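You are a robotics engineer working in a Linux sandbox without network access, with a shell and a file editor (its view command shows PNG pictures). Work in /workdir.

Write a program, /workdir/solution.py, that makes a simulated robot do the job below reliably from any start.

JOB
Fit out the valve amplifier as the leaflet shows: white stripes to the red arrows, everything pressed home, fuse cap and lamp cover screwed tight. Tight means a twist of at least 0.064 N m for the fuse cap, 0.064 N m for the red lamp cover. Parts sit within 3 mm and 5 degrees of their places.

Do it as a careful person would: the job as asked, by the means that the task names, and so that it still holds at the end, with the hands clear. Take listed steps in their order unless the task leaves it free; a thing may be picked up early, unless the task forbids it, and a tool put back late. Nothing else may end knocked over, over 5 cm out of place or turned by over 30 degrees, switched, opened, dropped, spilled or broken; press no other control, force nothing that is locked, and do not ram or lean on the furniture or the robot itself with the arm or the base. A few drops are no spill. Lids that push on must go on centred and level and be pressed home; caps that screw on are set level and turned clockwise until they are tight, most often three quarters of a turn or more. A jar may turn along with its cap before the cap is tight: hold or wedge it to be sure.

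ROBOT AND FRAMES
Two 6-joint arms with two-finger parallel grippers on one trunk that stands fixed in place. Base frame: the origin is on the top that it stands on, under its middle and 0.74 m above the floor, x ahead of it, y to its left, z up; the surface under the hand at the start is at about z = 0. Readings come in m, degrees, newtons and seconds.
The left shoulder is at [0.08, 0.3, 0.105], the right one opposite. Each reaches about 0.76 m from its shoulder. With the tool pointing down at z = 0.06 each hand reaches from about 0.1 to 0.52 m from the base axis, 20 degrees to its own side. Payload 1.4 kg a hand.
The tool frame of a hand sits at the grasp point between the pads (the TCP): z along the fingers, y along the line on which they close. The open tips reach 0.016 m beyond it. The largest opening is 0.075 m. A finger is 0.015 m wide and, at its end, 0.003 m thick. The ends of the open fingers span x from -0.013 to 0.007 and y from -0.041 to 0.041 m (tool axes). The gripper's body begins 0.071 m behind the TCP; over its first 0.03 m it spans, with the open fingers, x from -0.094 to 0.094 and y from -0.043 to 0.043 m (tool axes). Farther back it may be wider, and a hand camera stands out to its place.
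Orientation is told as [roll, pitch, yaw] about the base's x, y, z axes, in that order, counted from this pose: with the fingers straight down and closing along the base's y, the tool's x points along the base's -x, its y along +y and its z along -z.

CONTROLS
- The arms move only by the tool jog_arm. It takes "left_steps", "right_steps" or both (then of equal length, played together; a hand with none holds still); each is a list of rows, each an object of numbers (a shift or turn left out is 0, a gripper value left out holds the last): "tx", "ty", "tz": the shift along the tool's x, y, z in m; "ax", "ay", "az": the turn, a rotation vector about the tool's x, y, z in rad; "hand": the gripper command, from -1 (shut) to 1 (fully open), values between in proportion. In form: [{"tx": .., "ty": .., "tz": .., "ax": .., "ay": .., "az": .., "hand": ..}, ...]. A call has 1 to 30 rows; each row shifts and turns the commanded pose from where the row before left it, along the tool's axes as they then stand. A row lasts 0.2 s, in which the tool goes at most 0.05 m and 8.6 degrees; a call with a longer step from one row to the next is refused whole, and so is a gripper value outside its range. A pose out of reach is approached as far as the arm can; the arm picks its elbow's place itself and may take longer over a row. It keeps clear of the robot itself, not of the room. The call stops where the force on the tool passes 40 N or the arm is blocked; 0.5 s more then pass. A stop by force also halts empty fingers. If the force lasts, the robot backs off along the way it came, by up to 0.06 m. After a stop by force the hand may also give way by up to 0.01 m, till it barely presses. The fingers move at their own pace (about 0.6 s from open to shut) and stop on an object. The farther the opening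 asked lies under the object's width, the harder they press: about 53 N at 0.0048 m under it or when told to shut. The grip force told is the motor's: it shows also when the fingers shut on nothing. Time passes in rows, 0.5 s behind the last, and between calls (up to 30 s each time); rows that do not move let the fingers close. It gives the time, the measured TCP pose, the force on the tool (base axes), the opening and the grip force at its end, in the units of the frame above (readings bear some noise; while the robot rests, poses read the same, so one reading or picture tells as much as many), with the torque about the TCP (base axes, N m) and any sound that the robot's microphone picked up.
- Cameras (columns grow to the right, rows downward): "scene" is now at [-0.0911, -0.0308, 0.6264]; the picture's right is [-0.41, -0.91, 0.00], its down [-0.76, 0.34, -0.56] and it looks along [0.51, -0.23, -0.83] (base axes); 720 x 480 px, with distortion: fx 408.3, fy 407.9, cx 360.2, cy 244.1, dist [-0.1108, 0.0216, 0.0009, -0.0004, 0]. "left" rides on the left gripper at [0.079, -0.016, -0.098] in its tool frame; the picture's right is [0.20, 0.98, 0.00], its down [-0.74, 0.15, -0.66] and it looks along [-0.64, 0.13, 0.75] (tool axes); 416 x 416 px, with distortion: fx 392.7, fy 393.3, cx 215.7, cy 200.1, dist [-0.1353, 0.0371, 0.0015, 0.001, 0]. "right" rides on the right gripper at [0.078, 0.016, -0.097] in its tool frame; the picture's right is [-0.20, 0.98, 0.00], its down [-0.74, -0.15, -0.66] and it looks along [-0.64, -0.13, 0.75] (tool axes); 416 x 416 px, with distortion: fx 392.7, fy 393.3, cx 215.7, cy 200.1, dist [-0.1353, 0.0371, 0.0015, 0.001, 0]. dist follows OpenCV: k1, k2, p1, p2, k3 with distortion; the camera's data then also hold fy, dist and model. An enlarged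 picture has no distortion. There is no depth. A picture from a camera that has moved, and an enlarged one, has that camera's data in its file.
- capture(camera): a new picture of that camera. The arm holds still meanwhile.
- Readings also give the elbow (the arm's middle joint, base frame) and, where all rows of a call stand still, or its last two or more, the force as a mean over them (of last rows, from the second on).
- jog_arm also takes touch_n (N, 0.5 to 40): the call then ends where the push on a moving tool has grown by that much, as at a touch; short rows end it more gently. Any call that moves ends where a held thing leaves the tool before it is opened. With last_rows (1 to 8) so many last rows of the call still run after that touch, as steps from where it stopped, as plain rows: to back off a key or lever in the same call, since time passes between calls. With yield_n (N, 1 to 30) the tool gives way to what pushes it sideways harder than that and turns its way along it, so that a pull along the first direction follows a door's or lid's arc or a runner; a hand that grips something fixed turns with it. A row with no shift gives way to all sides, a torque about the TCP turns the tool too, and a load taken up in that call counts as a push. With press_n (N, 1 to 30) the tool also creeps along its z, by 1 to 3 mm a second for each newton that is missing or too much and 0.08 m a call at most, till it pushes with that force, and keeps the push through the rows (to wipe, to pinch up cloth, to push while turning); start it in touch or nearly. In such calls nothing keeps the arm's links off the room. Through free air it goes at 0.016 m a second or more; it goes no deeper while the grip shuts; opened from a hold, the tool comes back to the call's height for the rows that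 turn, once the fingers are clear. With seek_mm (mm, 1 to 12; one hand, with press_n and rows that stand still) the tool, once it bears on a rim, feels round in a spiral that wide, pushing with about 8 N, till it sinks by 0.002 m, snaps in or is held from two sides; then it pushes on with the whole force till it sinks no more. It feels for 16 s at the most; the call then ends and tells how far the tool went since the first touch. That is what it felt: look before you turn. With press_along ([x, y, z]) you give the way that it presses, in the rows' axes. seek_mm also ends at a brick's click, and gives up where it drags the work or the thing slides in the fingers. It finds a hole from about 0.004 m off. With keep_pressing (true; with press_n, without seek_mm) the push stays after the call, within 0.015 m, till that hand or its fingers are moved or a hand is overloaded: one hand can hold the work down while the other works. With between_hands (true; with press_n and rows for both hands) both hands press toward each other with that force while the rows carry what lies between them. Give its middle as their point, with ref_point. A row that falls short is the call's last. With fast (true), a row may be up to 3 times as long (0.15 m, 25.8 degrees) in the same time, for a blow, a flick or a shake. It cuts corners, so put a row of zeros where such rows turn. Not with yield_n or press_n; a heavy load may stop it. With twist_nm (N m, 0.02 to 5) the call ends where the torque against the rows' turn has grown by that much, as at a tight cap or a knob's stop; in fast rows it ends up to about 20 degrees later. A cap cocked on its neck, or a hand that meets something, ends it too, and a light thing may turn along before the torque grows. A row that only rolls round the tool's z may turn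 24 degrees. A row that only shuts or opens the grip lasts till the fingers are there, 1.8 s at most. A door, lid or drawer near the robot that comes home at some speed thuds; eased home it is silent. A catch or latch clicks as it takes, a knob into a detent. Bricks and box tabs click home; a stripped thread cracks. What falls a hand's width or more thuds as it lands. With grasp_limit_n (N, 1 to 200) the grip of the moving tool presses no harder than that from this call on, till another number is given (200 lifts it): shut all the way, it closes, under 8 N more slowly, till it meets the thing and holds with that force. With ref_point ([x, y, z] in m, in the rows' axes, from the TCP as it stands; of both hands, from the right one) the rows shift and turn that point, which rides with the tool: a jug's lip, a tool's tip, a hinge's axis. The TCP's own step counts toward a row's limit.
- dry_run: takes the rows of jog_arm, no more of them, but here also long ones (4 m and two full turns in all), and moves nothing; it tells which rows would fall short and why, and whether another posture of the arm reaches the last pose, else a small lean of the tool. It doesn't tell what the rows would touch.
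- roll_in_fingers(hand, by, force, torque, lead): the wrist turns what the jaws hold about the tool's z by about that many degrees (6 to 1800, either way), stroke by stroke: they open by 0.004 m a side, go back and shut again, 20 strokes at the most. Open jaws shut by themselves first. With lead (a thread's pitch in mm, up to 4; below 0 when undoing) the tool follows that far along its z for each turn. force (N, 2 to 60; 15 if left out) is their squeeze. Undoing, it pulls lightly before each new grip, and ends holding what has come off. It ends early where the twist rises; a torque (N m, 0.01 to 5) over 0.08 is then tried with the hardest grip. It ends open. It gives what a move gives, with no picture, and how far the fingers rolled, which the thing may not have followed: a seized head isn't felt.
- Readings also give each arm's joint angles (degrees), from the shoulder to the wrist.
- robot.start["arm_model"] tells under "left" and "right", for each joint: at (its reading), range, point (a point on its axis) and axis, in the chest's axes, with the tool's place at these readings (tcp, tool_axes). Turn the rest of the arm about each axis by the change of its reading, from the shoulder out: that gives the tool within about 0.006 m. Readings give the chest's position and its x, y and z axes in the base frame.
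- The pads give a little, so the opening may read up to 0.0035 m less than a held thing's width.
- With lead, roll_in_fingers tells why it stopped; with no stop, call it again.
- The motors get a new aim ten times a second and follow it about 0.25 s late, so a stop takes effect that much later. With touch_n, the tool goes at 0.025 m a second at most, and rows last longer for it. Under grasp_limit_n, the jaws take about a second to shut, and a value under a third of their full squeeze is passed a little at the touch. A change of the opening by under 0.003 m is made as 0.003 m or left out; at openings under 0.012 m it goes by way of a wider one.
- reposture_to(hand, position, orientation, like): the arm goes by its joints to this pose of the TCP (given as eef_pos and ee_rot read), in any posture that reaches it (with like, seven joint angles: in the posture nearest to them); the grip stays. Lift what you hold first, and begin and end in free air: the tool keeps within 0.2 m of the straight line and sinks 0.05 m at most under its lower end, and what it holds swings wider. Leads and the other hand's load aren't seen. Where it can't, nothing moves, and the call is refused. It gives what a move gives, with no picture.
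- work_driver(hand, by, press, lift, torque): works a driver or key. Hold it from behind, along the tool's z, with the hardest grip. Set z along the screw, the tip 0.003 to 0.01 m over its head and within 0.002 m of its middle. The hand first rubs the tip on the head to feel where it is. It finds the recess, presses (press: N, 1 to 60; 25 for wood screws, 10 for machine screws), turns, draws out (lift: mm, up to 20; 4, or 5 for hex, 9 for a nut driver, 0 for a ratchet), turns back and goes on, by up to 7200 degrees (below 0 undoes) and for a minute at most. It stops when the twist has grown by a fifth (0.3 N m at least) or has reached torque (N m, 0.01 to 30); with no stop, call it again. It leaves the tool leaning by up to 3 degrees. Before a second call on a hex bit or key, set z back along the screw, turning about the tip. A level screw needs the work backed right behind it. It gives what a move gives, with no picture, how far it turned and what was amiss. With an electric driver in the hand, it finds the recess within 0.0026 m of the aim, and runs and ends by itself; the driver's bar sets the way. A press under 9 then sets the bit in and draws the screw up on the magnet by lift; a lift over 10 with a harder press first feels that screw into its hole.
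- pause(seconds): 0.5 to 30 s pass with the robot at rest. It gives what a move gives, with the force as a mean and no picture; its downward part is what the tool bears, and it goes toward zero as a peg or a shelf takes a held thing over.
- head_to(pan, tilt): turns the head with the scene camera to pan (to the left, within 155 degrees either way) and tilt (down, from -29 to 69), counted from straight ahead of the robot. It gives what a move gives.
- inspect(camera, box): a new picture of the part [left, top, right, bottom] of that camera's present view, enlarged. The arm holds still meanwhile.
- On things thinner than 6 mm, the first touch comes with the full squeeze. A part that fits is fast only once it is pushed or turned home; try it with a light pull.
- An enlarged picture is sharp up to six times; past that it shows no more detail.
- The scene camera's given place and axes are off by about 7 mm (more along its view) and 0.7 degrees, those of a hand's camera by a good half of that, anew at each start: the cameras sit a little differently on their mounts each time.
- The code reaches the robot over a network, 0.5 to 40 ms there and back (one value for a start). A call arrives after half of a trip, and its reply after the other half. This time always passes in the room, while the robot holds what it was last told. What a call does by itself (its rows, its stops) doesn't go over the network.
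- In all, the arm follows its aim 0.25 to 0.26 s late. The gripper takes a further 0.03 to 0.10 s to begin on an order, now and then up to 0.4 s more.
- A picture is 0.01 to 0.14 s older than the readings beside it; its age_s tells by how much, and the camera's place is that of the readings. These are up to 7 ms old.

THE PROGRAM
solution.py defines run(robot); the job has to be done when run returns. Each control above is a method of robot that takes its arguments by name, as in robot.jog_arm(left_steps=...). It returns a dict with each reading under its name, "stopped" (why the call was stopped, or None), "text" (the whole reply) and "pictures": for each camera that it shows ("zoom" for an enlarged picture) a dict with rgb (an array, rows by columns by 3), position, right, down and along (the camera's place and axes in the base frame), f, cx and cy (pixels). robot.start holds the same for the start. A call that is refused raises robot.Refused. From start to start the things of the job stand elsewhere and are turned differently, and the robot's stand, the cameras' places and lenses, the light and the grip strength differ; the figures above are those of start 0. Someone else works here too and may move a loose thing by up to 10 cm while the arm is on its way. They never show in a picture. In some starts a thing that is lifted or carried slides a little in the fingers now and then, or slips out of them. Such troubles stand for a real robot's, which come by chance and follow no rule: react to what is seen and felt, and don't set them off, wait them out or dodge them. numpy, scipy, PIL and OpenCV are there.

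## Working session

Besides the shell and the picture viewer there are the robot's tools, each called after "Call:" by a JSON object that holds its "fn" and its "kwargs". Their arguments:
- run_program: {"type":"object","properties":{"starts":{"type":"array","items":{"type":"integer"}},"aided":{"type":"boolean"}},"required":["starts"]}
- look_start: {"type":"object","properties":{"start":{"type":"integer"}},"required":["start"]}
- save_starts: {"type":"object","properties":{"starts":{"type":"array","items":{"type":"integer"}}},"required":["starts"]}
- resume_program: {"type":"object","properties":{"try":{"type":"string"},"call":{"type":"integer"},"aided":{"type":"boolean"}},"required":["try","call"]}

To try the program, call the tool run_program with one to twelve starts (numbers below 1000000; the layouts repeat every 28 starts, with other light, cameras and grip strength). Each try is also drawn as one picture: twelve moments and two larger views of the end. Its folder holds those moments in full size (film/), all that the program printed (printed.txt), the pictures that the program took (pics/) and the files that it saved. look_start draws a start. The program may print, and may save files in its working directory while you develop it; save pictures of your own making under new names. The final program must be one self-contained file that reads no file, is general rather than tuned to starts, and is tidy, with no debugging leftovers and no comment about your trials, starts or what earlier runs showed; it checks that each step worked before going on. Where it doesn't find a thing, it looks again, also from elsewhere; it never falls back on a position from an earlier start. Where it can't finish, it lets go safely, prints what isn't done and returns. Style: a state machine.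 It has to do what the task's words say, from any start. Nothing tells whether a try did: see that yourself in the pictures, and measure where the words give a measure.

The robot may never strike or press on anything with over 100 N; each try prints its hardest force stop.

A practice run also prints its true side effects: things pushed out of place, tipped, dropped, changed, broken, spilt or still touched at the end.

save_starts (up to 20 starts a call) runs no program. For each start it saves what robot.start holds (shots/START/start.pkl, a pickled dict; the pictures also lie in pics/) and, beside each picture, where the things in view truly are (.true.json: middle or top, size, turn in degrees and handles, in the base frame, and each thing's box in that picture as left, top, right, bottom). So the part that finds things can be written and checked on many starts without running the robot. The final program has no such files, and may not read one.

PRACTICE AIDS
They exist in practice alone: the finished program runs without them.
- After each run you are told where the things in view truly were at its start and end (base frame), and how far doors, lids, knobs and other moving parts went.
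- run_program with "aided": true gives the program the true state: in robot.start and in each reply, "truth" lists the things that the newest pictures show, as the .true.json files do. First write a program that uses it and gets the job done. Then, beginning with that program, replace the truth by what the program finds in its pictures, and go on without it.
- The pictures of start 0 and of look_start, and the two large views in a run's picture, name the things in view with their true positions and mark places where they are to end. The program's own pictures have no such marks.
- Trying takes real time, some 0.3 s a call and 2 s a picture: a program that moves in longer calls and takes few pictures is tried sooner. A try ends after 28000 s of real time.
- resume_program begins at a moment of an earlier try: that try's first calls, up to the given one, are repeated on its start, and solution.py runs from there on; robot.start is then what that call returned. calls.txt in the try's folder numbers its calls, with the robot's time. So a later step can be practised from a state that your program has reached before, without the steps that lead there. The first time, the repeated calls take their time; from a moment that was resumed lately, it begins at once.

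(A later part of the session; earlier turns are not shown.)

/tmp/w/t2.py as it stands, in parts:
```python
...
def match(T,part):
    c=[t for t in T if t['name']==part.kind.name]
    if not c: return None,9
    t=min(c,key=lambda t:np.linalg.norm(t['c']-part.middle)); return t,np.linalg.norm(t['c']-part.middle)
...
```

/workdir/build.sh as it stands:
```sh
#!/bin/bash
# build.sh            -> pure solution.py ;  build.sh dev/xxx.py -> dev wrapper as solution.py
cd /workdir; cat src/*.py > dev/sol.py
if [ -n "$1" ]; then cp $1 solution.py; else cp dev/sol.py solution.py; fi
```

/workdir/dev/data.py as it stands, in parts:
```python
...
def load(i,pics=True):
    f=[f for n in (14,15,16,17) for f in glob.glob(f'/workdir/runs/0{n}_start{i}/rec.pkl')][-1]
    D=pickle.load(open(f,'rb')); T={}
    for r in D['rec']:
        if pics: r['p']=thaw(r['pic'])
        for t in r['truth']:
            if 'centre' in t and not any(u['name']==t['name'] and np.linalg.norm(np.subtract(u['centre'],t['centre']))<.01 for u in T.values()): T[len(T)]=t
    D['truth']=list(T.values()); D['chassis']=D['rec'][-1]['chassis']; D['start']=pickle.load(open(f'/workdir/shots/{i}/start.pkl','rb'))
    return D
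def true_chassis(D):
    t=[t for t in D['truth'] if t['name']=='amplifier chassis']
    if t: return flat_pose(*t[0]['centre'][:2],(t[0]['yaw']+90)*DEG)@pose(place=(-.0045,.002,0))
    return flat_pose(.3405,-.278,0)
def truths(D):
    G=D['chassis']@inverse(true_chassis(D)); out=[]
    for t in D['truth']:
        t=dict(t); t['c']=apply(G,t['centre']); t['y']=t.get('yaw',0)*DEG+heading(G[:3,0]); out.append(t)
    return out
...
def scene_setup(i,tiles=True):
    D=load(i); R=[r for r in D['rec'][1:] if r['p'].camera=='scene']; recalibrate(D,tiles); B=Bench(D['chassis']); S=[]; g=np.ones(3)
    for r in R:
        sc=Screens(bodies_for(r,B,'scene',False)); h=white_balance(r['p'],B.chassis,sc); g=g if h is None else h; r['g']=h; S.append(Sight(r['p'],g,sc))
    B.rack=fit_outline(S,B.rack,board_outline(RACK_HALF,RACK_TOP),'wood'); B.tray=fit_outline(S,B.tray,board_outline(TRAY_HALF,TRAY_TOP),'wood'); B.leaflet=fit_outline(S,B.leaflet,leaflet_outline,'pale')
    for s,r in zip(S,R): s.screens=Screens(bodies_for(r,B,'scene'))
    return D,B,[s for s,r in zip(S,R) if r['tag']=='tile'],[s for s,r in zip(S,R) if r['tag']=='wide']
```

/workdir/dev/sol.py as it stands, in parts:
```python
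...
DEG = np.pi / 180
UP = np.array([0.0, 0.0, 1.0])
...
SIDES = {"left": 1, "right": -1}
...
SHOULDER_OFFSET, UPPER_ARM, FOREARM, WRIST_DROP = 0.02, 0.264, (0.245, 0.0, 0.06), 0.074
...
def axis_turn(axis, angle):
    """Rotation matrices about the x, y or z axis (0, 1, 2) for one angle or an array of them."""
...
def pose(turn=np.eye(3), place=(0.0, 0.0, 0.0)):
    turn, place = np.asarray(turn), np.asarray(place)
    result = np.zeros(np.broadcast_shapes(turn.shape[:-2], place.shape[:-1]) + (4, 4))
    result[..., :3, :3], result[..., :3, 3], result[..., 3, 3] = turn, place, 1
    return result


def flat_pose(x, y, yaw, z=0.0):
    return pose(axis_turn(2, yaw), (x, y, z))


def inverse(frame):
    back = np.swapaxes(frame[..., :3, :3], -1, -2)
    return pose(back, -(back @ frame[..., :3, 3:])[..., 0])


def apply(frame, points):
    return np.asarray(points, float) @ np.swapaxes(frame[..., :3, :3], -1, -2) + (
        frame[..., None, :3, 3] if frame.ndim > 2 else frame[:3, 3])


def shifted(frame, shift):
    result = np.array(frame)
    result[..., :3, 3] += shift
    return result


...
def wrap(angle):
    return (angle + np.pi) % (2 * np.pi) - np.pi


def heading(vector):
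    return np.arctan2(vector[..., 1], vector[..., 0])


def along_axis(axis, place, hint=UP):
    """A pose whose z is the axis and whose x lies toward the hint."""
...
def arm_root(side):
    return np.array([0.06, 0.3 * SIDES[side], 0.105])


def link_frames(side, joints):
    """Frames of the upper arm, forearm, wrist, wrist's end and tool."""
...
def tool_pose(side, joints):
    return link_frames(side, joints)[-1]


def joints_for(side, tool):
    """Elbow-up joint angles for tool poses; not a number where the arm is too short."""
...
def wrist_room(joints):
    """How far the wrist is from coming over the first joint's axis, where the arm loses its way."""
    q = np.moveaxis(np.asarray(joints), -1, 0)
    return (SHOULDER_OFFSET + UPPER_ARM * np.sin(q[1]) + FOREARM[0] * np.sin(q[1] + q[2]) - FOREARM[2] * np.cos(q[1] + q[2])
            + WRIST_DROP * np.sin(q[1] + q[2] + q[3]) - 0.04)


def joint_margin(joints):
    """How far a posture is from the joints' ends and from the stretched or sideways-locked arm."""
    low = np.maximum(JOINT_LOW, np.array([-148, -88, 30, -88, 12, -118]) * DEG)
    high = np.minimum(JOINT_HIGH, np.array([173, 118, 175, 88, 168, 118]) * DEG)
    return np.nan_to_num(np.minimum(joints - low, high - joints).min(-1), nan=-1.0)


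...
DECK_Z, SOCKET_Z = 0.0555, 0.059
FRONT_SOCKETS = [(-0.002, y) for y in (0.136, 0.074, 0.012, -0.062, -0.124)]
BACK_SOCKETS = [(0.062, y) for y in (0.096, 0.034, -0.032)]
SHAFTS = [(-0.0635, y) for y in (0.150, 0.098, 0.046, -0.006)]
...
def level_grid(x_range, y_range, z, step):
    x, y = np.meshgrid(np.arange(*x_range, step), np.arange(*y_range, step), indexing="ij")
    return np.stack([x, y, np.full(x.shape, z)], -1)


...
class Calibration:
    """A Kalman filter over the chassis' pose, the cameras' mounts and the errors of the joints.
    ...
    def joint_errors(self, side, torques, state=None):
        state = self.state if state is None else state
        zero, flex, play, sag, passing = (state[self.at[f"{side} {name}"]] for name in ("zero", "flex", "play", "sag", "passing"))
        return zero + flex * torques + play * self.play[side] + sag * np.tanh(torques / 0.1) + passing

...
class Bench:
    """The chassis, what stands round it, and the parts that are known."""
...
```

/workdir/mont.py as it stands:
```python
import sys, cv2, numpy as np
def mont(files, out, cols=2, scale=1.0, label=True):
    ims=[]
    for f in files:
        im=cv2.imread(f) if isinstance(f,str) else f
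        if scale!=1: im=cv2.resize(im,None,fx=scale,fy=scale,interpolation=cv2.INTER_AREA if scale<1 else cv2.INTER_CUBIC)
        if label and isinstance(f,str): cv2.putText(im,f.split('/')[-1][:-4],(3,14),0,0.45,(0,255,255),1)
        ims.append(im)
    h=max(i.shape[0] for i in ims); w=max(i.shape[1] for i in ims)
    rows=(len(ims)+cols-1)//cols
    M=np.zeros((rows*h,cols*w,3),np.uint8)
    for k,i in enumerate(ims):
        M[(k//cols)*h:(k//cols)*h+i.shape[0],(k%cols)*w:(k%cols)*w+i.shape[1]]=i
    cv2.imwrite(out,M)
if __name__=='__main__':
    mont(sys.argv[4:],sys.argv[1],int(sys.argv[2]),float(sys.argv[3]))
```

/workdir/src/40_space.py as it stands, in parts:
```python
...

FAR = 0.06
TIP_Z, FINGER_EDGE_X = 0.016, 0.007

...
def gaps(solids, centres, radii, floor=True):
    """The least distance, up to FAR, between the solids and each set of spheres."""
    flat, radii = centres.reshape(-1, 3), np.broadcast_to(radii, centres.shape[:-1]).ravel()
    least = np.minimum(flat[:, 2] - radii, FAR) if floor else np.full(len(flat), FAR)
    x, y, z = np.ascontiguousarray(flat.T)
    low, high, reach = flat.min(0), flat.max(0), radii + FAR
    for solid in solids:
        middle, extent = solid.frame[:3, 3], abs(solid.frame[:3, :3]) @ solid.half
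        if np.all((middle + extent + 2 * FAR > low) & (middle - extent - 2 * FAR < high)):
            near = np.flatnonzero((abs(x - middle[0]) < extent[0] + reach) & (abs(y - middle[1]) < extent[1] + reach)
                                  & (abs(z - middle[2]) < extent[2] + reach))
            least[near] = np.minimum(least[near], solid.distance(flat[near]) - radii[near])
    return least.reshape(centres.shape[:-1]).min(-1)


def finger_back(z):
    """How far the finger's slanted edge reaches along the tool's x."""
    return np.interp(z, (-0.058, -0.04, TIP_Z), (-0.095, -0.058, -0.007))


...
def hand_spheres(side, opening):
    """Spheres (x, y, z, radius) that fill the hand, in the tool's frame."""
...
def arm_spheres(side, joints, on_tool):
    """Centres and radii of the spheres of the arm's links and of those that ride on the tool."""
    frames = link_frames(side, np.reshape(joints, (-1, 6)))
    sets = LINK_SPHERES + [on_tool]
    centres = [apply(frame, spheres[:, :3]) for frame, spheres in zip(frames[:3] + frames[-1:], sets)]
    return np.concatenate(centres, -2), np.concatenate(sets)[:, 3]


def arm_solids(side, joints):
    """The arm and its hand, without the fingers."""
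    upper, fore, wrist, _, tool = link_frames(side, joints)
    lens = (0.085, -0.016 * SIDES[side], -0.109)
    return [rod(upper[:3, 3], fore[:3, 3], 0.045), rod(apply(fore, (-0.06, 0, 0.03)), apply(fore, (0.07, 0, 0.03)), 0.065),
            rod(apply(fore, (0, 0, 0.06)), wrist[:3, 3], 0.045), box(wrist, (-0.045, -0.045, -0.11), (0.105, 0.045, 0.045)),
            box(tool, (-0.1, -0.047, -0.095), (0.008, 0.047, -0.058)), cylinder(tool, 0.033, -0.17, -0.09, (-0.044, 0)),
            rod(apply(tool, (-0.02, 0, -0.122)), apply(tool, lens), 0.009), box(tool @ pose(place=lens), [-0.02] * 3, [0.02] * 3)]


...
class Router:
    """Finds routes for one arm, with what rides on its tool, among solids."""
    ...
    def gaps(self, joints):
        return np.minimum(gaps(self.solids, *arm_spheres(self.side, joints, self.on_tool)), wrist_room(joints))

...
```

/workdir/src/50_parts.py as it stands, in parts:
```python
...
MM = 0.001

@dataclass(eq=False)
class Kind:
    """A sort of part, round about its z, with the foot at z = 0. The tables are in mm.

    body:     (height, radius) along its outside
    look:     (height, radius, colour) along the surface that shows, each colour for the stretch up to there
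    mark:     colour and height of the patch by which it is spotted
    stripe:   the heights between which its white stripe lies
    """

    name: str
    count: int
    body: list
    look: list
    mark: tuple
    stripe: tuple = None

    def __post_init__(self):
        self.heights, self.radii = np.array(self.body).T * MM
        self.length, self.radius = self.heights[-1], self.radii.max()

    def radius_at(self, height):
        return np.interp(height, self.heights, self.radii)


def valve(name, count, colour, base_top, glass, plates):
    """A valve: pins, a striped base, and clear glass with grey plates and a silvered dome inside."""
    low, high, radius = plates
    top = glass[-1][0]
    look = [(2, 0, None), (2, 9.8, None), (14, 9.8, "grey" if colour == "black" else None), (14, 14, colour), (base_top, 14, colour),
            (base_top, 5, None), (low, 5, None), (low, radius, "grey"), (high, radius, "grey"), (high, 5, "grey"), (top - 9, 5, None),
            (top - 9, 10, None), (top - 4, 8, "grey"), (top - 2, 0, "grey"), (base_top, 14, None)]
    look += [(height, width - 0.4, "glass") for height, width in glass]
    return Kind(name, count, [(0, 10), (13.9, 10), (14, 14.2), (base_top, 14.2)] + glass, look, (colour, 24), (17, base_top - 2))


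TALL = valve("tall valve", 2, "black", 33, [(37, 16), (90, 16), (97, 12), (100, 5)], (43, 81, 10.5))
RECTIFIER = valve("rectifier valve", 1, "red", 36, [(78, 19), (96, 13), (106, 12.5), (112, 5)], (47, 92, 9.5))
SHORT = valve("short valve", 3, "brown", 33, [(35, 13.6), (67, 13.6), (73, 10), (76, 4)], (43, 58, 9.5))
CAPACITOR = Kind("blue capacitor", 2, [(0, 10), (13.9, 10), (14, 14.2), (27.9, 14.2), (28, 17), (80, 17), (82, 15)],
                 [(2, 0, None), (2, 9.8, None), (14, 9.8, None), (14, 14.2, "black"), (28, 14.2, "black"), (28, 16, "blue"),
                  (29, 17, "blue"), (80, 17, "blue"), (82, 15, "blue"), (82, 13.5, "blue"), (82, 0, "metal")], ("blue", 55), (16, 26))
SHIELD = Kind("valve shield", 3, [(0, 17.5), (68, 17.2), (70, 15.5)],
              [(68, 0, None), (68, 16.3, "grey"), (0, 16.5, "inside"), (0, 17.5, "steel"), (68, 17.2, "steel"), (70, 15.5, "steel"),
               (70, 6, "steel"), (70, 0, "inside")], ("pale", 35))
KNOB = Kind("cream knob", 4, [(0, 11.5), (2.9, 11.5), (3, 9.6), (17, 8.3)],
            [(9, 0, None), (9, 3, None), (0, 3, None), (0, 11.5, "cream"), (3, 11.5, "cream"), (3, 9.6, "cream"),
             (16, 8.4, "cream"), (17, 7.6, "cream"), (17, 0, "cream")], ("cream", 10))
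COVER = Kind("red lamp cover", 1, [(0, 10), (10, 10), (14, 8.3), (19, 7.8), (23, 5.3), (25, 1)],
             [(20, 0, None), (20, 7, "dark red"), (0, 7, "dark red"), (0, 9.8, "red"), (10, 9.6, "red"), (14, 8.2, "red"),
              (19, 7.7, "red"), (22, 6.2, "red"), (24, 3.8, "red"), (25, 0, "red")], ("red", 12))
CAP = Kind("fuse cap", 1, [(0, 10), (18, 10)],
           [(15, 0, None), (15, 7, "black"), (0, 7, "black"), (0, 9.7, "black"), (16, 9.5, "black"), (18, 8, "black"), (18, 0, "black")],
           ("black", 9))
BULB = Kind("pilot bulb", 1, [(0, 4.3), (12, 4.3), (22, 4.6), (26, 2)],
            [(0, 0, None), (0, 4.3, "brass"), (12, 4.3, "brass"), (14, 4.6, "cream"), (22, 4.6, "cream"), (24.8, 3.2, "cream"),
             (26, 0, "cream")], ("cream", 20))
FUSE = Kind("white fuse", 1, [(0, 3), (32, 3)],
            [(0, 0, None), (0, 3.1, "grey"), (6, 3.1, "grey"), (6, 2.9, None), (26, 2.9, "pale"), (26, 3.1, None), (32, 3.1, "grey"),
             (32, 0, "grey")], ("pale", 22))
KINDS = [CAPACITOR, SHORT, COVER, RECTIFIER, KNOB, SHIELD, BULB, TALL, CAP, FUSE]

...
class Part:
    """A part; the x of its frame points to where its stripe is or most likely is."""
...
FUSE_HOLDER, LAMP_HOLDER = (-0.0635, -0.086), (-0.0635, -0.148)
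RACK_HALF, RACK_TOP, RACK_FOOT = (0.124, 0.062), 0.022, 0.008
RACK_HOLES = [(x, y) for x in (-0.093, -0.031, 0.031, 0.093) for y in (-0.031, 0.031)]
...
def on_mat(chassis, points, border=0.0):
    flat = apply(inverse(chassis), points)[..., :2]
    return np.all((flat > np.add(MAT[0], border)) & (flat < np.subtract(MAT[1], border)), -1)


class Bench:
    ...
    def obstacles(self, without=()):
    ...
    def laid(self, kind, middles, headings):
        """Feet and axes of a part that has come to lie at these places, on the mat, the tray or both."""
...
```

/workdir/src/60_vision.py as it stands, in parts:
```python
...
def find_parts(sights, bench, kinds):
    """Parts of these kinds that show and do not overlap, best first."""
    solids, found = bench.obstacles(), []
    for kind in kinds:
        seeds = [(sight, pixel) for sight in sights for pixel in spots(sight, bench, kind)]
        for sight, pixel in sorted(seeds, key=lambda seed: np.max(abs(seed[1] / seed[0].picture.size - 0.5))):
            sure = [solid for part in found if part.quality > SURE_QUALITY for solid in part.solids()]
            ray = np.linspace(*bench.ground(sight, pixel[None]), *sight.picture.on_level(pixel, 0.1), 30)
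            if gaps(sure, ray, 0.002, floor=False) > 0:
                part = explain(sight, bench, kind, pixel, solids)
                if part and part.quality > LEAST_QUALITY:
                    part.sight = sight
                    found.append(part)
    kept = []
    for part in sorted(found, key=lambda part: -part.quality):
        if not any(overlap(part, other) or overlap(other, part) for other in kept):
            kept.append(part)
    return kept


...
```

View /tmp/a.png

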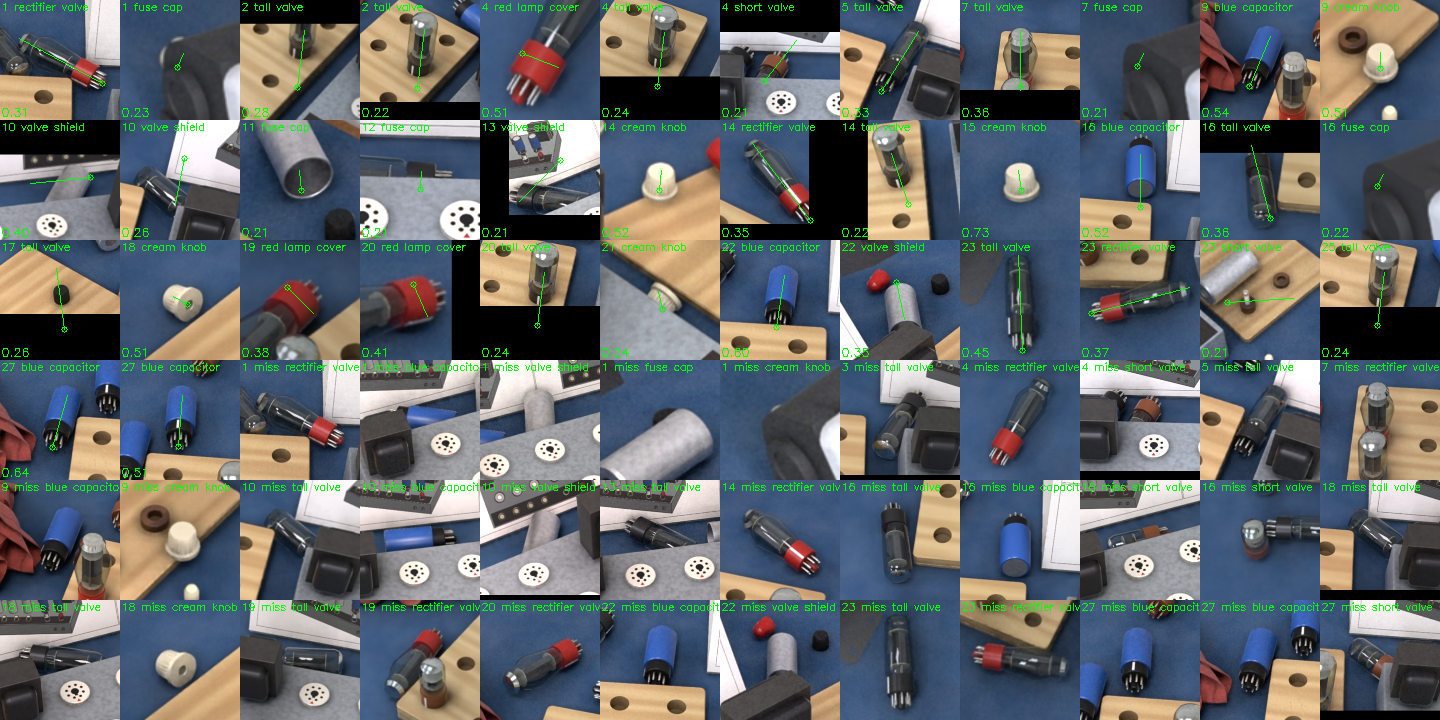

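```bash
cd /workdir; python3 - <<'E'
s=open('src/50_parts.py').read()
s=s.replace("KINDS = [CAPACITOR, SHORT, COVER, RECTIFIER,","KINDS = [CAPACITOR, SHORT, RECTIFIER, COVER,")
open('src/50_parts.py','w').write(s)
s=open('src/60_vision.py').read()
s=s.replace("    for part in sorted(found, key=lambda part: -part.quality):\n        if not any","    for part in sorted(found, key=lambda part: -part.quality * part.kind.length ** 0.4):\n        if not any")
open('src/60_vision.py','w').write(s)
E
./build.sh dev/e6.py; cd /tmp/w; cat > t10.py <<'E'
from data import *
from t2 import match
for i,k in ((1,RECTIFIER),(14,RECTIFIER),(23,RECTIFIER),(27,CAPACITOR),(22,CAPACITOR),(9,CAPACITOR),(15,KNOB),(14,KNOB),(5,TALL)):
    D,B,S,W=scene_setup(i); T=truths(D)
    for p in find_parts(S,B,[k]):
        t,d=match(T,p); print(i,k.name,'%.2f'%p.quality,(p.middle-t['c'])*1000,t['c']*1000,p.frame[:3,2],t['tilt'],'%.0f'%(wrap(heading(p.frame[:3,2])-t['y']+np.pi/2)/DEG))
E
python3 t10.py
```

```text
1 rectifier valve 0.32 [ 2.8  0.4 -0.5] [513.5 -27.5  18. ] [0.4 0.9 0.1] 85 -36
1 rectifier valve 0.24 [-217.9 -517.     7.5] [513.5 -27.5  18. ] [-0.7 -0.7  0.1] 85 119
14 rectifier valve 0.35 [-2.8 -2.   0.5] [553.2 105.5  17. ] [0.6 0.8 0.1] 87 179
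23 rectifier valve 0.37 [ 1.   0.2 -0.5] [213.2 172.4  18. ] [ 0.3 -1.   0.1] 85 -32
27 blue capacitor 0.64 [-3.7  4.4  0. ] [488.6  88.3  17. ] [ 1.  -0.1  0. ] 90 -180
27 blue capacitor 0.51 [-4.1  4.8  0. ] [550.2  35.7  17. ] [1. 0. 0.] 90 -180
22 blue capacitor 0.62 [1.  2.2 0. ] [312.1 150.3  17. ] [ 1.  -0.3  0. ] 90 1
22 blue capacitor 0.60 [-0.5  1.3  0. ] [526.1  11.8  17. ] [ 1. -0.  0.] 90 -175
9 blue capacitor 0.54 [-2.3  0.5  0. ] [475.6 197.5  17. ] [ 1. -0.  0.] 90 180
9 blue capacitor 0.46 [-2.6  2.5  0. ] [506.4  69.2  17. ] [0.1 1.  0. ] 90 3
15 cream knob 0.73 [ 124.2 -170.8   -8.5] [ 421. -414.   17.] [0. 0. 1.] 0 -26
15 cream knob 0.72 [-1.6  1.4 -0.5] [ 421. -414.   17.] [0. 0. 1.] 0 -26
15 cream knob 0.69 [-1.2  0.9 -0.5] [ 179.5 -380.4    9. ] [0. 0. 1.] 0 59
15 cream knob 0.60 [-4.9  3.2 -0.5] [ 258.  -631.3    9. ] [0. 0. 1.] 0 -139
14 cream knob 0.78 [-0.7  1.5 -0.5] [ 327.4 -627.8    9. ] [0. 0. 1.] 0 -107
14 cream knob 0.77 [-2.1  1.9 -0.5] [ 544.6 -452.4    9. ] [0. 0. 1.] 0 -162
14 cream knob 0.73 [-0.1  0.5 -0.5] [ 189.1 -234.1    9. ] [0. 0. 1.] 0 -9
14 cream knob 0.52 [-80.5  -4.8  -0.5] [ 544.6 -452.4    9. ] [0. 0. 1.] 0 -162
5 tall valve 0.46 [ 0.7 -0.3  1. ] [163.2  37.5  15. ] [-0.6 -0.8  0. ] 90 2
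5 tall valve 0.33 [-5.4 -0.5 -1. ] [423.8  83.   17. ] [ 1.  -0.1  0. ] 87 -75
```

```bash
cd /workdir
python3 - <<'E'
s=open('src/50_parts.py').read()
s=s.replace('''    mark:     colour and height of the patch by which it is spotted
''','''    mark:     colour and height of the patch by which it is spotted
    holds:    the heights at which it can be pinched
''').replace('''    mark: tuple
    stripe''','''    mark: tuple
    holds: tuple
    stripe''')
s=s.replace("def valve(name, count, colour, base_top, glass, plates):","def valve(name, count, colour, base_top, glass, plates, holds):").replace("(colour, 24), (17, base_top - 2))","(colour, 24), holds,\n                (17, base_top - 2))")
s=s.replace("(43, 81, 10.5))","(43, 81, 10.5), (52, 66, 80))").replace("(47, 92, 9.5))","(47, 92, 9.5), (26, 76, 103))").replace("(43, 58, 9.5))","(43, 58, 9.5), (25, 46, 58))")
s=s.replace('("blue", 55), (16, 26))','("blue", 55),\n                 (42, 56, 70), (16, 26))').replace('("pale", 35))','("pale", 35), (22, 40, 56))').replace('("cream", 10))','("cream", 10), (10,))').replace('("red", 12))','("red", 12), (7,))').replace('("black", 9))','("black", 9), (10,))').replace('("cream", 20))','("cream", 20), (19,))').replace('("pale", 22))','("pale", 22), (27,))')
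s+='''

@dataclass(eq=False)
class Seat:
    """A place on the chassis, in the leaflet's step. A part's foot meets it at the rim and is home at the level."""

    step: int
    kind: Kind
    place: tuple
    level: float
    rim: float
    part: Part = None
    done: bool = False

    def frame(self, chassis):
        return chassis @ flat_pose(*self.place, np.pi, self.level)


def leaflet_seats():
    sockets = [(2, TALL, BACK_SOCKETS[0]), (2, TALL, BACK_SOCKETS[1]), (2, RECTIFIER, BACK_SOCKETS[2])]
    sockets += [(3, CAPACITOR, place) for place in FRONT_SOCKETS[3:]] + [(4, SHORT, place) for place in FRONT_SOCKETS[:3]]
    seats = [Seat(step, kind, place, 0.045, SOCKET_Z) for step, kind, place in sockets]
    seats += [Seat(5, SHIELD, place, 0.057, 0.045 + SHORT.length) for place in FRONT_SOCKETS[:3]]
    seats += [Seat(6, FUSE, FUSE_HOLDER, 0.06, 0.0795), Seat(6, BULB, LAMP_HOLDER, 0.057, 0.0675),
              Seat(7, CAP, FUSE_HOLDER, 0.078, 0.088), Seat(7, COVER, LAMP_HOLDER, 0.066, 0.083)]
    return seats + [Seat(8, KNOB, place, 0.059, 0.0685) for place in SHAFTS]
'''
open('src/50_parts.py','w').write(s)
s=open('src/40_space.py').read()
s=s.replace('''def arm_solids(''','''def own_arm_gaps(side, joints):
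    """How near the hand and its camera come to the upper arm."""
    upper, *_, tool = link_frames(side, np.reshape(joints, (-1, 6)))
    local = apply(inverse(upper) @ tool, [(0.085, 0, -0.109), (0, 0, -0.076), (-0.085, 0, -0.076), (0, 0, 0)])
    local[..., 2] -= np.clip(local[..., 2], 0, UPPER_ARM)
    return np.linalg.norm(local, axis=-1).min(-1) - 0.075


def arm_solids(''')
s=s.replace('''        return np.minimum(gaps(self.solids, *arm_spheres(self.side, joints, self.on_tool)), wrist_room(joints))''','''        own = np.minimum(wrist_room(joints), own_arm_gaps(self.side, joints))
        return np.minimum(gaps(self.solids, *arm_spheres(self.side, joints, self.on_tool)), own)''')
s=s.replace('''    least = np.minimum(flat[:, 2] - radii, FAR) if floor''','''    least = np.minimum(flat[:, 2] - radii + FLOOR_GIVE, FAR) if floor''').replace("FAR = 0.06\n","FAR, FLOOR_GIVE = 0.06, 0.002\n")
s=s.replace("low, high, reach = flat.min(0), flat.max(0), radii + FAR","low, high, reach = flat.min(0, initial=np.inf), flat.max(0, initial=-np.inf), radii + FAR")
open('src/40_space.py','w').write(s)
E
cat > src/70_plan.py <<'E'


# ----------------------------------------------------------------------------
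# Planning how a part gets to its seat, by way of rests where it is gripped anew
# ----------------------------------------------------------------------------

PARK = np.array([0, -45, 100, 20, 90, 0]) * DEG
SPINS = 24
SPIN_STEP = 2 * np.pi / SPINS
LEANS = np.array([0] + [sign * lean for lean in (8, 16, 24, 32, 40, 45, 50, 55, 60, 68, 79, 90, 105, 120) for sign in (1, -1)]) * DEG
FINGER_ROOM, LEAST_GAP, HOVER = 0.005, 0.003, 0.035
DECK_RESTS = [(-0.066, -0.045), (0.03, 0.155), (0.0, -0.168)]


def other_side(side):
    return "left" if side == "right" else "right"


def spun(angle):
    return pose(axis_turn(2, angle))


@functools.cache
def grasps_of(kind):
    """The ways to hold a part: for each the side, the opening and the tool's pose in the part's frame.

    The fingers close across the axis. With no lean they point down along it; the hand's camera is on the x side.
    """
    bite = float(np.clip(kind.radius - 0.006, 0.002, 0.006))
    heights, solids, grasps = np.linspace(0, kind.length, 100), Part(kind, pose()).solids(), []
    for height, lean in itertools.product(np.array(kind.holds) * MM, LEANS):
        tool = pose(axis_turn(1, lean) @ np.diag([1, -1, -1]), (0, 0, height)) @ pose(place=(0, 0, bite - TIP_Z))
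        x, _, z = apply(inverse(tool), heights[:, None] * UP).T
        radius = kind.radius_at(heights[(z < TIP_Z) & (z > -0.04) & (x < FINGER_EDGE_X) & (x > finger_back(z))]).max()
        for side in SIDES:
            palm = hand_spheres(side, 0)
            palm = palm[palm[:, 2] < -0.06]
            if radius < kind.radius_at(height) + 0.0012 and gaps(solids, apply(tool, palm[:, :3]), palm[:, 3], floor=False) > 0.006:
                grasps.append((side, 2 * (kind.radius + FINGER_ROOM), tool))
    return grasps


@dataclass
class Rest:
    """A pose in which a part may be, but for its spin, and how far it has to be lifted from there."""

    frame: np.ndarray
    lift: float = HOVER
    cost: float = 0.0
    hole: bool = False

    @property
    def stands(self):
        return abs(self.frame[2, 2]) > 0.8


def rest_of(bench, part):
    """The rest in which a part is, and its spin there."""
    if part.stands:
        return Rest(part.frame, HOVER + (0.012 if part.frame[2, 3] > 0.004 else 0)), 0
    frame = along_axis(part.frame[:3, 2], part.frame[:3, 3])
    return Rest(frame), round(heading((inverse(frame) @ part.frame)[:3, 0]) / SPIN_STEP)


def free_rests(bench, kind, solids):
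    """Places where a part can be put down: lying on the mat, standing on something flat, or in the rack."""
    spots = level_grid((0.1, 0.56), (-0.8, 0.7), 0.0, 0.025).reshape(-1, 3)
    spots = spots[on_mat(bench.chassis, spots, 0.08)]
    room = np.min([gaps(solids, shifted_spots[:, None], 0.0, floor=False) for shifted_spots in (spots + 0.003 * UP, spots + 0.03 * UP)], 0)
    reach = np.min([abs(np.linalg.norm(spots - arm_root(side) * (1, 1, 0), axis=1) - 0.3) for side in SIDES], 0)
    merit, rests = np.where((room > min(kind.length / 2 + 0.012, FAR - 0.001)) & (reach < 0.2), room - 0.1 * reach, -np.inf), []
    for _ in range(14):
        spot = spots[np.argmax(merit)]
        if np.isinf(merit.max()):
            break
        merit[np.linalg.norm(spots - spot, axis=1) < 0.08] = -np.inf
        feet, axes = bench.laid(kind, np.tile(spot, (12, 1)), np.arange(12) * np.pi / 6)
        rests += [Rest(along_axis(axis, foot), cost=0.2) for foot, axis in zip(feet, axes)]
        rests += [Rest(pose(place=spot), cost=0.1)] * (kind.radius > 0.006 and not kind.stripe)
    if kind.stripe:
        raised = [Rest(bench.rack @ flat_pose(*hole, 0, RACK_FOOT), HOVER + 0.012, 0.1, True) for hole in RACK_HOLES]
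    else:
        raised = [Rest(bench.chassis @ flat_pose(*place, 0, DECK_Z), cost=0.3) for place in DECK_RESTS if 0.006 < kind.radius < 0.012]
    clear = gaps(solids, np.reshape([rest.frame[:3, 3] + 0.04 * UP for rest in raised], (-1, 1, 3)), kind.radius, floor=False) > 0.004
    return rests + list(itertools.compress(raised, clear))


def crowding(gap):
    return 0.8 * np.clip(1.3 - gap / 0.01, 0, 1) ** 2 + 0.15 * np.clip(1 - gap / 0.03, 0, 1)


class Reaches:
    """All the ways in which an arm can hold a part at some rests; the fields are arrays of equal length."""

    def __init__(self, calibration, solids, rests, grasps):
        frames, lifts = np.reshape([rest.frame for rest in rests], (-1, 4, 4)), np.array([rest.lift for rest in rests])
        holds = spun(np.arange(SPINS) * SPIN_STEP)[:, None] @ np.array([tool for _, _, tool in grasps])
        upward = np.einsum("ri,sgij->rsgj", frames[:, 2, :3], holds[..., :3, 1:3])
        level = (upward[..., 1] < -0.45) & (abs(upward[..., 0]) < (0.3 if len(rests) == 1 else 0.15))
        rows = []
        for side, opening in {grasp[:2] for grasp in grasps}:
            rest, spin, grasp = np.nonzero(level & [grasp[:2] == (side, opening) for grasp in grasps])
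            tools = frames[rest] @ holds[spin, grasp]
            joints, above = (joints_for(side, shifted(tools, share * lifts[rest, None] * UP)) for share in (0, 1))
            errors = calibration.joint_errors(side, np.zeros(6))
            margin = np.minimum(joint_margin(joints - errors), joint_margin(above - errors))
            good = np.flatnonzero(margin > 3 * DEG)
            router = Router(side, solids + arm_solids(other_side(side), PARK), hand_spheres(side, opening))
            for batch in np.array_split(good, 1 + len(good) // 400):
                gap = router.gaps(joints[batch])
                cost = crowding(gap) + 0.2 * np.clip(1 - margin[batch] / (15 * DEG), 0, 1) + 0.25 * (1 + tools[batch, 2, 2])
                cost += abs(tools[batch, 2, 1])
                rows.append(np.column_stack([rest[batch], spin[batch], grasp[batch], cost, joints[batch]])[gap > LEAST_GAP])
        table = np.concatenate(rows)
        self.rest, self.spin, self.grasp = table[:, :3].T.astype(int)
        self.cost, self.joints = table[:, 3], table[:, 4:]

    def least(self, rows, count, values):
        """For each row and spin, the least of these ways' costs added to a table's values at the opposite spin."""
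        best = np.full((count, SPINS), np.inf)
        np.minimum.at(best, rows, self.cost[:, None] + np.take_along_axis(values, (self.spin[:, None] - np.arange(SPINS)) % SPINS, 1))
        return best


class Plan:
    """What it costs to bring a part to one of some seats, from each rest and each grasp, at each spin of its stripe."""

    def __init__(self, calibration, bench, part, seats, later):
        self.calibration, self.bench, self.part, self.seats = calibration, bench, part, seats
        kind, solids = part.kind, bench.obstacles([part]) + later
        self.grasps = grasps_of(kind)
        self.rests = free_rests(bench, kind, solids)
        between = Reaches(calibration, solids, self.rests, self.grasps)
        self.to_seat = np.full((len(self.grasps), SPINS), np.inf)
        ways = self.seat_ways(self.grasps)
        np.minimum.at(self.to_seat, (ways.grasp, ways.spin), ways.cost)
        if not kind.stripe:
            self.to_seat[:] = self.to_seat.min(1, keepdims=True)
        self.by_rest = np.full(self.to_seat.shape, np.inf)
        for _ in range(4):
            onward = between.least(between.rest, len(self.rests), np.minimum(self.to_seat, self.by_rest)[between.grasp])
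            self.from_rest = np.minimum(onward, 30) + np.array([1 + rest.cost for rest in self.rests])[:, None]
            self.by_rest = between.least(between.grasp, len(self.grasps), self.from_rest[between.rest])

    def seat_ways(self, grasps):
        rests = [Rest(seat.frame(self.bench.chassis), seat.rim - seat.level + 0.015) for seat in self.seats]
        ways = Reaches(self.calibration, self.bench.obstacles([self.part]), rests, grasps)
        lean = np.array([np.arctan2(-tool[0, 2], -tool[2, 2]) for _, _, tool in grasps])[ways.grasp]
        ways.cost += 1.5 * (abs(lean - 12 * DEG) / (45 * DEG)) ** 2
        if self.part.kind.stripe:
            turn = abs(wrap(ways.spin * SPIN_STEP))
            ways.cost += np.where((turn < 50 * DEG) & (lean > -20 * DEG), 0.3 * turn, np.inf)
        return ways

    def pick(self, may_seat):
        """The cost, grasp and posture with which the part is best taken from where it is."""
        rest, spin = rest_of(self.bench, self.part)
        ways = Reaches(self.calibration, self.bench.obstacles([self.part]), [rest], self.grasps)
        onward = np.minimum(self.to_seat, self.by_rest) if may_seat else self.by_rest
        costs = ways.cost + onward[ways.grasp, (ways.spin - spin) % SPINS]
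        if not np.isfinite(costs).any():
            return None
        best = np.argmin(costs)
        return costs[best], self.grasps[ways.grasp[best]], ways.joints[best], rest

    def put(self, side, opening, grip, may_seat, later):
        """The seat or rest for a part that is held so, and the part's pose there."""
        spin = heading(inverse(grip)[:3, 1]) + np.pi / 2
        whole = round(spin / SPIN_STEP)
        choices = []
        if may_seat:
            turn = whole * SPIN_STEP if self.part.kind.stripe else spin
            ways = self.seat_ways([(side, opening, spun(-turn) @ inverse(grip))])
            costs = np.where((ways.spin == whole % SPINS) | (not self.part.kind.stripe), ways.cost, np.inf)
            choices += [(cost, self.seats[rest], self.seats[rest].frame(self.bench.chassis) @ spun(at * SPIN_STEP - turn))
                        for cost, rest, at in zip(costs, ways.rest, ways.spin)]
        ways = Reaches(self.calibration, self.bench.obstacles([self.part]) + later, self.rests, [(side, opening, spun(-spin) @ inverse(grip))])
        costs = ways.cost + self.from_rest[ways.rest, (ways.spin - whole) % SPINS]
        choices += [(cost, self.rests[rest], self.rests[rest].frame @ spun(at * SPIN_STEP - spin))
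                    for cost, rest, at in zip(costs, ways.rest, ways.spin)]
        return sorted((choice for choice in choices if np.isfinite(choice[0])), key=lambda choice: choice[0])
E
./build.sh dev/e6.py; cd /tmp/w; cat > mk.py <<'E'
from data import *
KIND={k.name:k for k in KINDS}
res=pickle.load(open('tp.pkl','rb')); out={}
for i in range(28):
    D,B,S,W=scene_setup(i); T={t['name']:t for t in truths(D)}; G=true_chassis(D)@inverse(D['chassis']); P=find_parts(S,B,KINDS[:-1]); parts=[]
    F=lambda n,dx=0: G@flat_pose(*T[n]['c'][:2],T[n]['y']+np.pi/2)@pose(place=(dx,0,0))
    for t in truths(D):
        k=KIND.get(t['name'])
        if not k: continue
        m=[p for p in P if p.kind is k and np.linalg.norm(p.middle-t['c'])<.012]
        e=(90-t['tilt'])*DEG; h=heading(m[0].frame[:3,2]) if m and not m[0].stands else t['y']-np.pi/2
        ax=UP if t['tilt']<30 else np.array([np.cos(h)*np.cos(e),np.sin(h)*np.cos(e),np.sin(e)])
        fr=along_axis(ax,t['c']-ax*k.length/2,(-1,0,0) if t['tilt']<30 else np.cross(UP,ax)); parts.append((k.name,G@fr))
    for p in P:
        if p.quality>.5 and sum(n==p.kind.name for n,_ in parts)<p.kind.count and all(np.linalg.norm(apply(G,p.middle)-f[:3,3])>.03 for n,f in parts if n==p.kind.name): parts.append((p.kind.name,G@p.frame))
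    out[i]=dict(chassis=true_chassis(D),rack=F('valve rack'),tray=F('amplifier parts board'),leaflet=F('amplifier leaflet',-.0935),parts=parts); print(i,len(parts),end='; ')
pickle.dump(out,open('/workdir/dev/layouts.pkl','wb'))
E
python3 mk.py
```

```text
Traceback (most recent call last):
  File "/tmp/w/mk.py", line 16, in <module>
    out[i]=dict(chassis=true_chassis(D),rack=F('valve rack'),tray=F('amplifier parts board'),leaflet=F('amplifier leaflet',-.0935),parts=parts); print(i,len(parts),end='; ')
                                             ~^^^^^^^^^^^^^^
  File "/tmp/w/mk.py", line 6, in <lambda>
    F=lambda n,dx=0: G@flat_pose(*T[n]['c'][:2],T[n]['y']+np.pi/2)@pose(place=(dx,0,0))
                                  ~^^^
KeyError: 'valve rack'
```

```bash
cd /tmp/w; python3 - <<'E'
s=open('mk.py').read()
s=s.replace("F=lambda n,dx=0: G@flat_pose(*T[n]['c'][:2],T[n]['y']+np.pi/2)@pose(place=(dx,0,0))","F=lambda n,dx=0: G@flat_pose(*T[n]['c'][:2],T[n]['y']+np.pi/2)@pose(place=(dx,0,0)) if n in T else G@{'valve rack':B.rack,'amplifier parts board':B.tray,'amplifier leaflet':B.leaflet}[n]")
open('mk.py','w').write(s)
E
python3 mk.py; cat > /workdir/dev/symb.py <<'E'
from data import *
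KIND={k.name:k for k in KINDS}; LAY=pickle.load(open('/workdir/dev/layouts.pkl','rb'))
def bench_of(i):
    d=LAY[i]; B=Bench(d['chassis']); B.rack,B.tray,B.leaflet=d['rack'],d['tray'],d['leaflet']; B.parts=[Part(KIND[n],f.copy(),stripe_seen=True) for n,f in d['parts']]
    return B,Calibration(pickle.load(open(f'/workdir/shots/{i}/start.pkl','rb')))
def future(B,seats): return [s for seat in seats if not seat.done for s in Part(seat.kind,seat.frame(B.chassis)).solids()]
if __name__=='__main__':
  for i in map(int,sys.argv[1:]):
    B,C=bench_of(i); seats=leaflet_seats(); t0=time.time(); o=[]; legs=0
    for seat in seats:
        parts=[p for p in B.parts if p.kind is seat.kind and not p.fitted]
        if not parts: o.append('-'); continue
        plans=[Plan(C,B,p,[seat],future(B,seats)) for p in parts]; picks=[pl.pick(True) for pl in plans]
        k=min(range(len(parts)),key=lambda k:picks[k][0] if picks[k] else 99); p,pl=parts[k],plans[k]; txt=seat.kind.name.split()[0][:4]+seat.kind.name.split()[1][:2]+':'
        for leg in range(6):
            pk=pl.pick(True)
            if not pk or pk[0]>25: txt+='NOPICK' if not pk else 'NOPLAN(seat %.1f)'%pl.to_seat.min(); txt+=str(apply(inverse(B.chassis),p.middle)[:2]*100); break
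            cost,(side,op,T),q,rest=pk; grip=inverse(tool_pose(side,q))@p.frame; ch=pl.put(side,op,grip,True,future(B,seats))
            if not ch: txt+='NOPUT'; break
            c,where,frame=ch[0]; p.frame=frame; legs+=1
            txt+='%s%.0f%s '%(side[0],np.arctan2(-T[0,2],-T[2,2])/DEG,'S%.1f'%c if isinstance(where,Seat) else 'h' if where.hole else 's' if where.stands else 'l')
            if isinstance(where,Seat): break
        p.frame=seat.frame(B.chassis); p.fitted=seat.done=True; o.append(txt.strip())
    print(i,'legs',legs,'%.0fs'%(time.time()-t0),' | '.join(o),flush=True)
E
cd /workdir/dev; python3 symb.py 0 5
```

```text
0 19; 1 18; 2 19; 3 19; 4 18; 5 19; 6 19; 7 19; 8 19; 9 19; 10 18; 11 18; 12 19; 13 19; 14 19; 15 19; 16 19; 17 19; 18 19; 19 19; 20 17; 21 19; 22 19; 23 19; 24 19; 25 19; 26 19; 27 19; Traceback (most recent call last):
  File "/workdir/dev/symb.py", line 13, in <module>
    plans=[Plan(C,B,p,[seat],future(B,seats)) for p in parts]; picks=[pl.pick(True) for pl in plans]
           ~~~~^^^^^^^^^^^^^^^^^^^^^^^^^^^^^^
  File "/workdir/dev/sol.py", line 1524, in __init__
    self.rests = free_rests(bench, kind, solids)
                 ~~~~~~~~~~^^^^^^^^^^^^^^^^^^^^^
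  File "/workdir/dev/sol.py", line 1471, in free_rests
    rests += [Rest(pose(place=spot), cost=0.1)] * (kind.radius > 0.006 and not kind.stripe)
             ~~~~~~~~~~~~~~~~~~~~~~~~~~~~~~~~~~~^~~~~~~~~~~~~~~~~~~~~~~~~~~~~~~~~~~~~~~~~~~
TypeError: can't multiply sequence by non-int of type 'numpy.bool'
```

```bash
cd /workdir; python3 - <<'E'
s=open('src/70_plan.py').read()
s=s.replace("        rests += [Rest(pose(place=spot), cost=0.1)] * (kind.radius > 0.006 and not kind.stripe)\n","        if kind.radius > 0.006 and not kind.stripe:\n            rests.append(Rest(pose(place=spot), cost=0.1))\n")
open('src/70_plan.py','w').write(s)
E
./build.sh dev/e6.py; cd dev; (python3 symb.py 0 2 4 6 > /tmp/w/o1 2>&1 &  python3 symb.py 1 3 5 7 > /tmp/w/o2 2>&1; wait); cat /tmp/w/o1 /tmp/w/o2
```

```text
0 legs 29 14s tallva:r-55h r16S0.1 | tallva:r-79l r-45h r16S0.1 | rectva:r24S0.2 | blueca:r-55h r8S0.3 | blueca:NOPICK[12.5 18. ] | shorva:r60h r16S0.1 | shorva:r90l r-45h r16S0.1 | shorva:r-90l r-45h r24S0.2 | valvsh:r-50s r16S0.3 | valvsh:r-55s r16S0.3 | valvsh:r105l r50S1.4 | whitfu:r8S0.6 | pilobu:r8S0.4 | fuseca:NOPICK[ 26.9 -37.9] | redla:r55S1.8 | creakn:r-0S0.4 | creakn:r-0S0.4 | creakn:r-0S0.4 | creakn:r24S0.6
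2 legs 28 13s tallva:l16S0.1 | tallva:l79l l60h l16S0.1 | rectva:l60h l24S0.2 | blueca:l90l l55h l16S0.2 | blueca:NOPICK[17.4 25.1] | shorva:l60h l16S0.1 | shorva:l-55h l16S0.3 | shorva:l120l l60h l24S0.2 | valvsh:r50S1.5 | valvsh:r105l l50S1.4 | valvsh:r105l l50S1.4 | whitfu:r8S0.6 | pilobu:r8S0.4 | fuseca:r-0S0.3 | redla:NOPICK[ -5.9 -28.9] | creakn:l-0S0.5 | creakn:r24S0.6 | creakn:r16S0.5 | creakn:r-8S0.8
4 legs 30 15s tallva:l24S0.2 | tallva:l90l l-50h l32S0.4 | rectva:r-60h l40S0.8 | blueca:l105l l60h l32S0.5 | blueca:l-79l l-45h r32S0.6 | shorva:l-90l l-55h l16S0.1 | shorva:l120l r60h l16S0.1 | shorva:NOPICK[13.7 11.4] | valvsh:r-50s l16S0.3 | valvsh:l-55s l24S0.4 | valvsh:r60s r16S0.4 | whitfu:r8S0.6 | pilobu:r-8S0.7 | - | redla:NOPICK[  0.1 -22. ] | creakn:r-0S0.5 | creakn:r-0S0.5 | creakn:r-0S0.4 | creakn:r-8S0.7
6 legs 27 14s tallva:r16S0.1 | tallva:l-55h r16S0.1 | rectva:r24S0.2 | blueca:r105l r50h r16S0.1 | blueca:NOPICK[14.3  2.5] | shorva:r-55l r55h r16S0.1 | shorva:r-90l r55h r16S0.1 | shorva:l-90l r55h r24S0.2 | valvsh:r50S1.4 | valvsh:r-50s r16S0.3 | valvsh:r120l r50S1.4 | whitfu:r8S0.6 | pilobu:r16S0.5 | fuseca:r16S0.2 | redla:NOPICK[ -0.2 -21.6] | creakn:r-0S0.4 | creakn:r-0S0.4 | creakn:r-0S0.4 | creakn:NOPICK[ 24.1 -37.6]
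1 legs 21 14s tallva:l-45h r16S0.1 | tallva:NOPICK[19.3 30.8] | rectva:NOPICK[17.1 23.7] | blueca:l120l r-45h r16S0.1 | blueca:NOPICK[14.2 10. ] | shorva:r60h r16S0.1 | shorva:r60h r16S0.1 | shorva:l-45h r16S0.2 | valvsh:r-79l r50S1.4 | valvsh:NOPICK[ 24.  -31.8] | valvsh:NOPICK[14.4  1.2] | whitfu:r8S0.6 | pilobu:r8S0.4 | fuseca:r45S1.1 | redla:r-90l r60S2.2 | creakn:r-0S0.4 | creakn:r-0S0.4 | creakn:r-16S1.1 | -
3 legs 26 15s tallva:l-45h r16S0.1 | tallva:r-79l r-45h r16S0.1 | rectva:r45h r16S0.1 | blueca:r-40h r16S0.1 | blueca:NOPICK[12.7  3.4] | shorva:r-45h r16S0.1 | shorva:NOPICK[-15.   -8.2] | shorva:NOPICK[27.1 30.5] | valvsh:r-50s r16S0.3 | valvsh:r-50s r16S0.3 | valvsh:r105l r50S1.4 | whitfu:r8S0.6 | pilobu:r32S0.9 | fuseca:r32S0.6 | redla:r105l r60S2.2 | creakn:r-0S0.4 | creakn:r24S0.6 | creakn:r16S0.5 | creakn:r-8S0.7
5 legs 31 13s tallva:r-50h l24S0.3 | tallva:r120l l-50h l32S0.5 | rectva:l-60h r24S0.4 | blueca:r50h r24S0.3 | blueca:l-45h r24S0.4 | shorva:r-45h l16S0.1 | shorva:l-50h l16S0.2 | shorva:r-90l l-50h l24S0.3 | valvsh:l-45s l16S0.3 | valvsh:r105l r50S1.4 | valvsh:NOPICK[ 14.3 -10.7] | whitfu:r8S0.6 | pilobu:r8S0.4 | fuseca:r-16S0.8 | redla:r105l r60S2.2 | creakn:r-0S0.4 | creakn:r-0S0.4 | creakn:r-8S0.7 | creakn:r-24S1.6
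7 legs 26 13s tallva:r24S0.2 | tallva:r-45h r16S0.1 | rectva:r24S0.2 | blueca:r-90l r-45h r16S0.1 | blueca:NOPICK[25.2 31.5] | shorva:l-90l r-45h r16S0.1 | shorva:r105l r60h r16S0.1 | shorva:NOPICK[-17.2 -10.6] | valvsh:r-50s r16S0.3 | valvsh:r-45s r16S0.3 | valvsh:r120l r50S1.4 | whitfu:r8S0.6 | pilobu:r-0S0.4 | fuseca:r8S0.2 | redla:NOPICK[  9.5 -25.3] | creakn:r-0S0.4 | creakn:r-0S0.4 | creakn:r-0S0.4 | creakn:r-0S0.4
```

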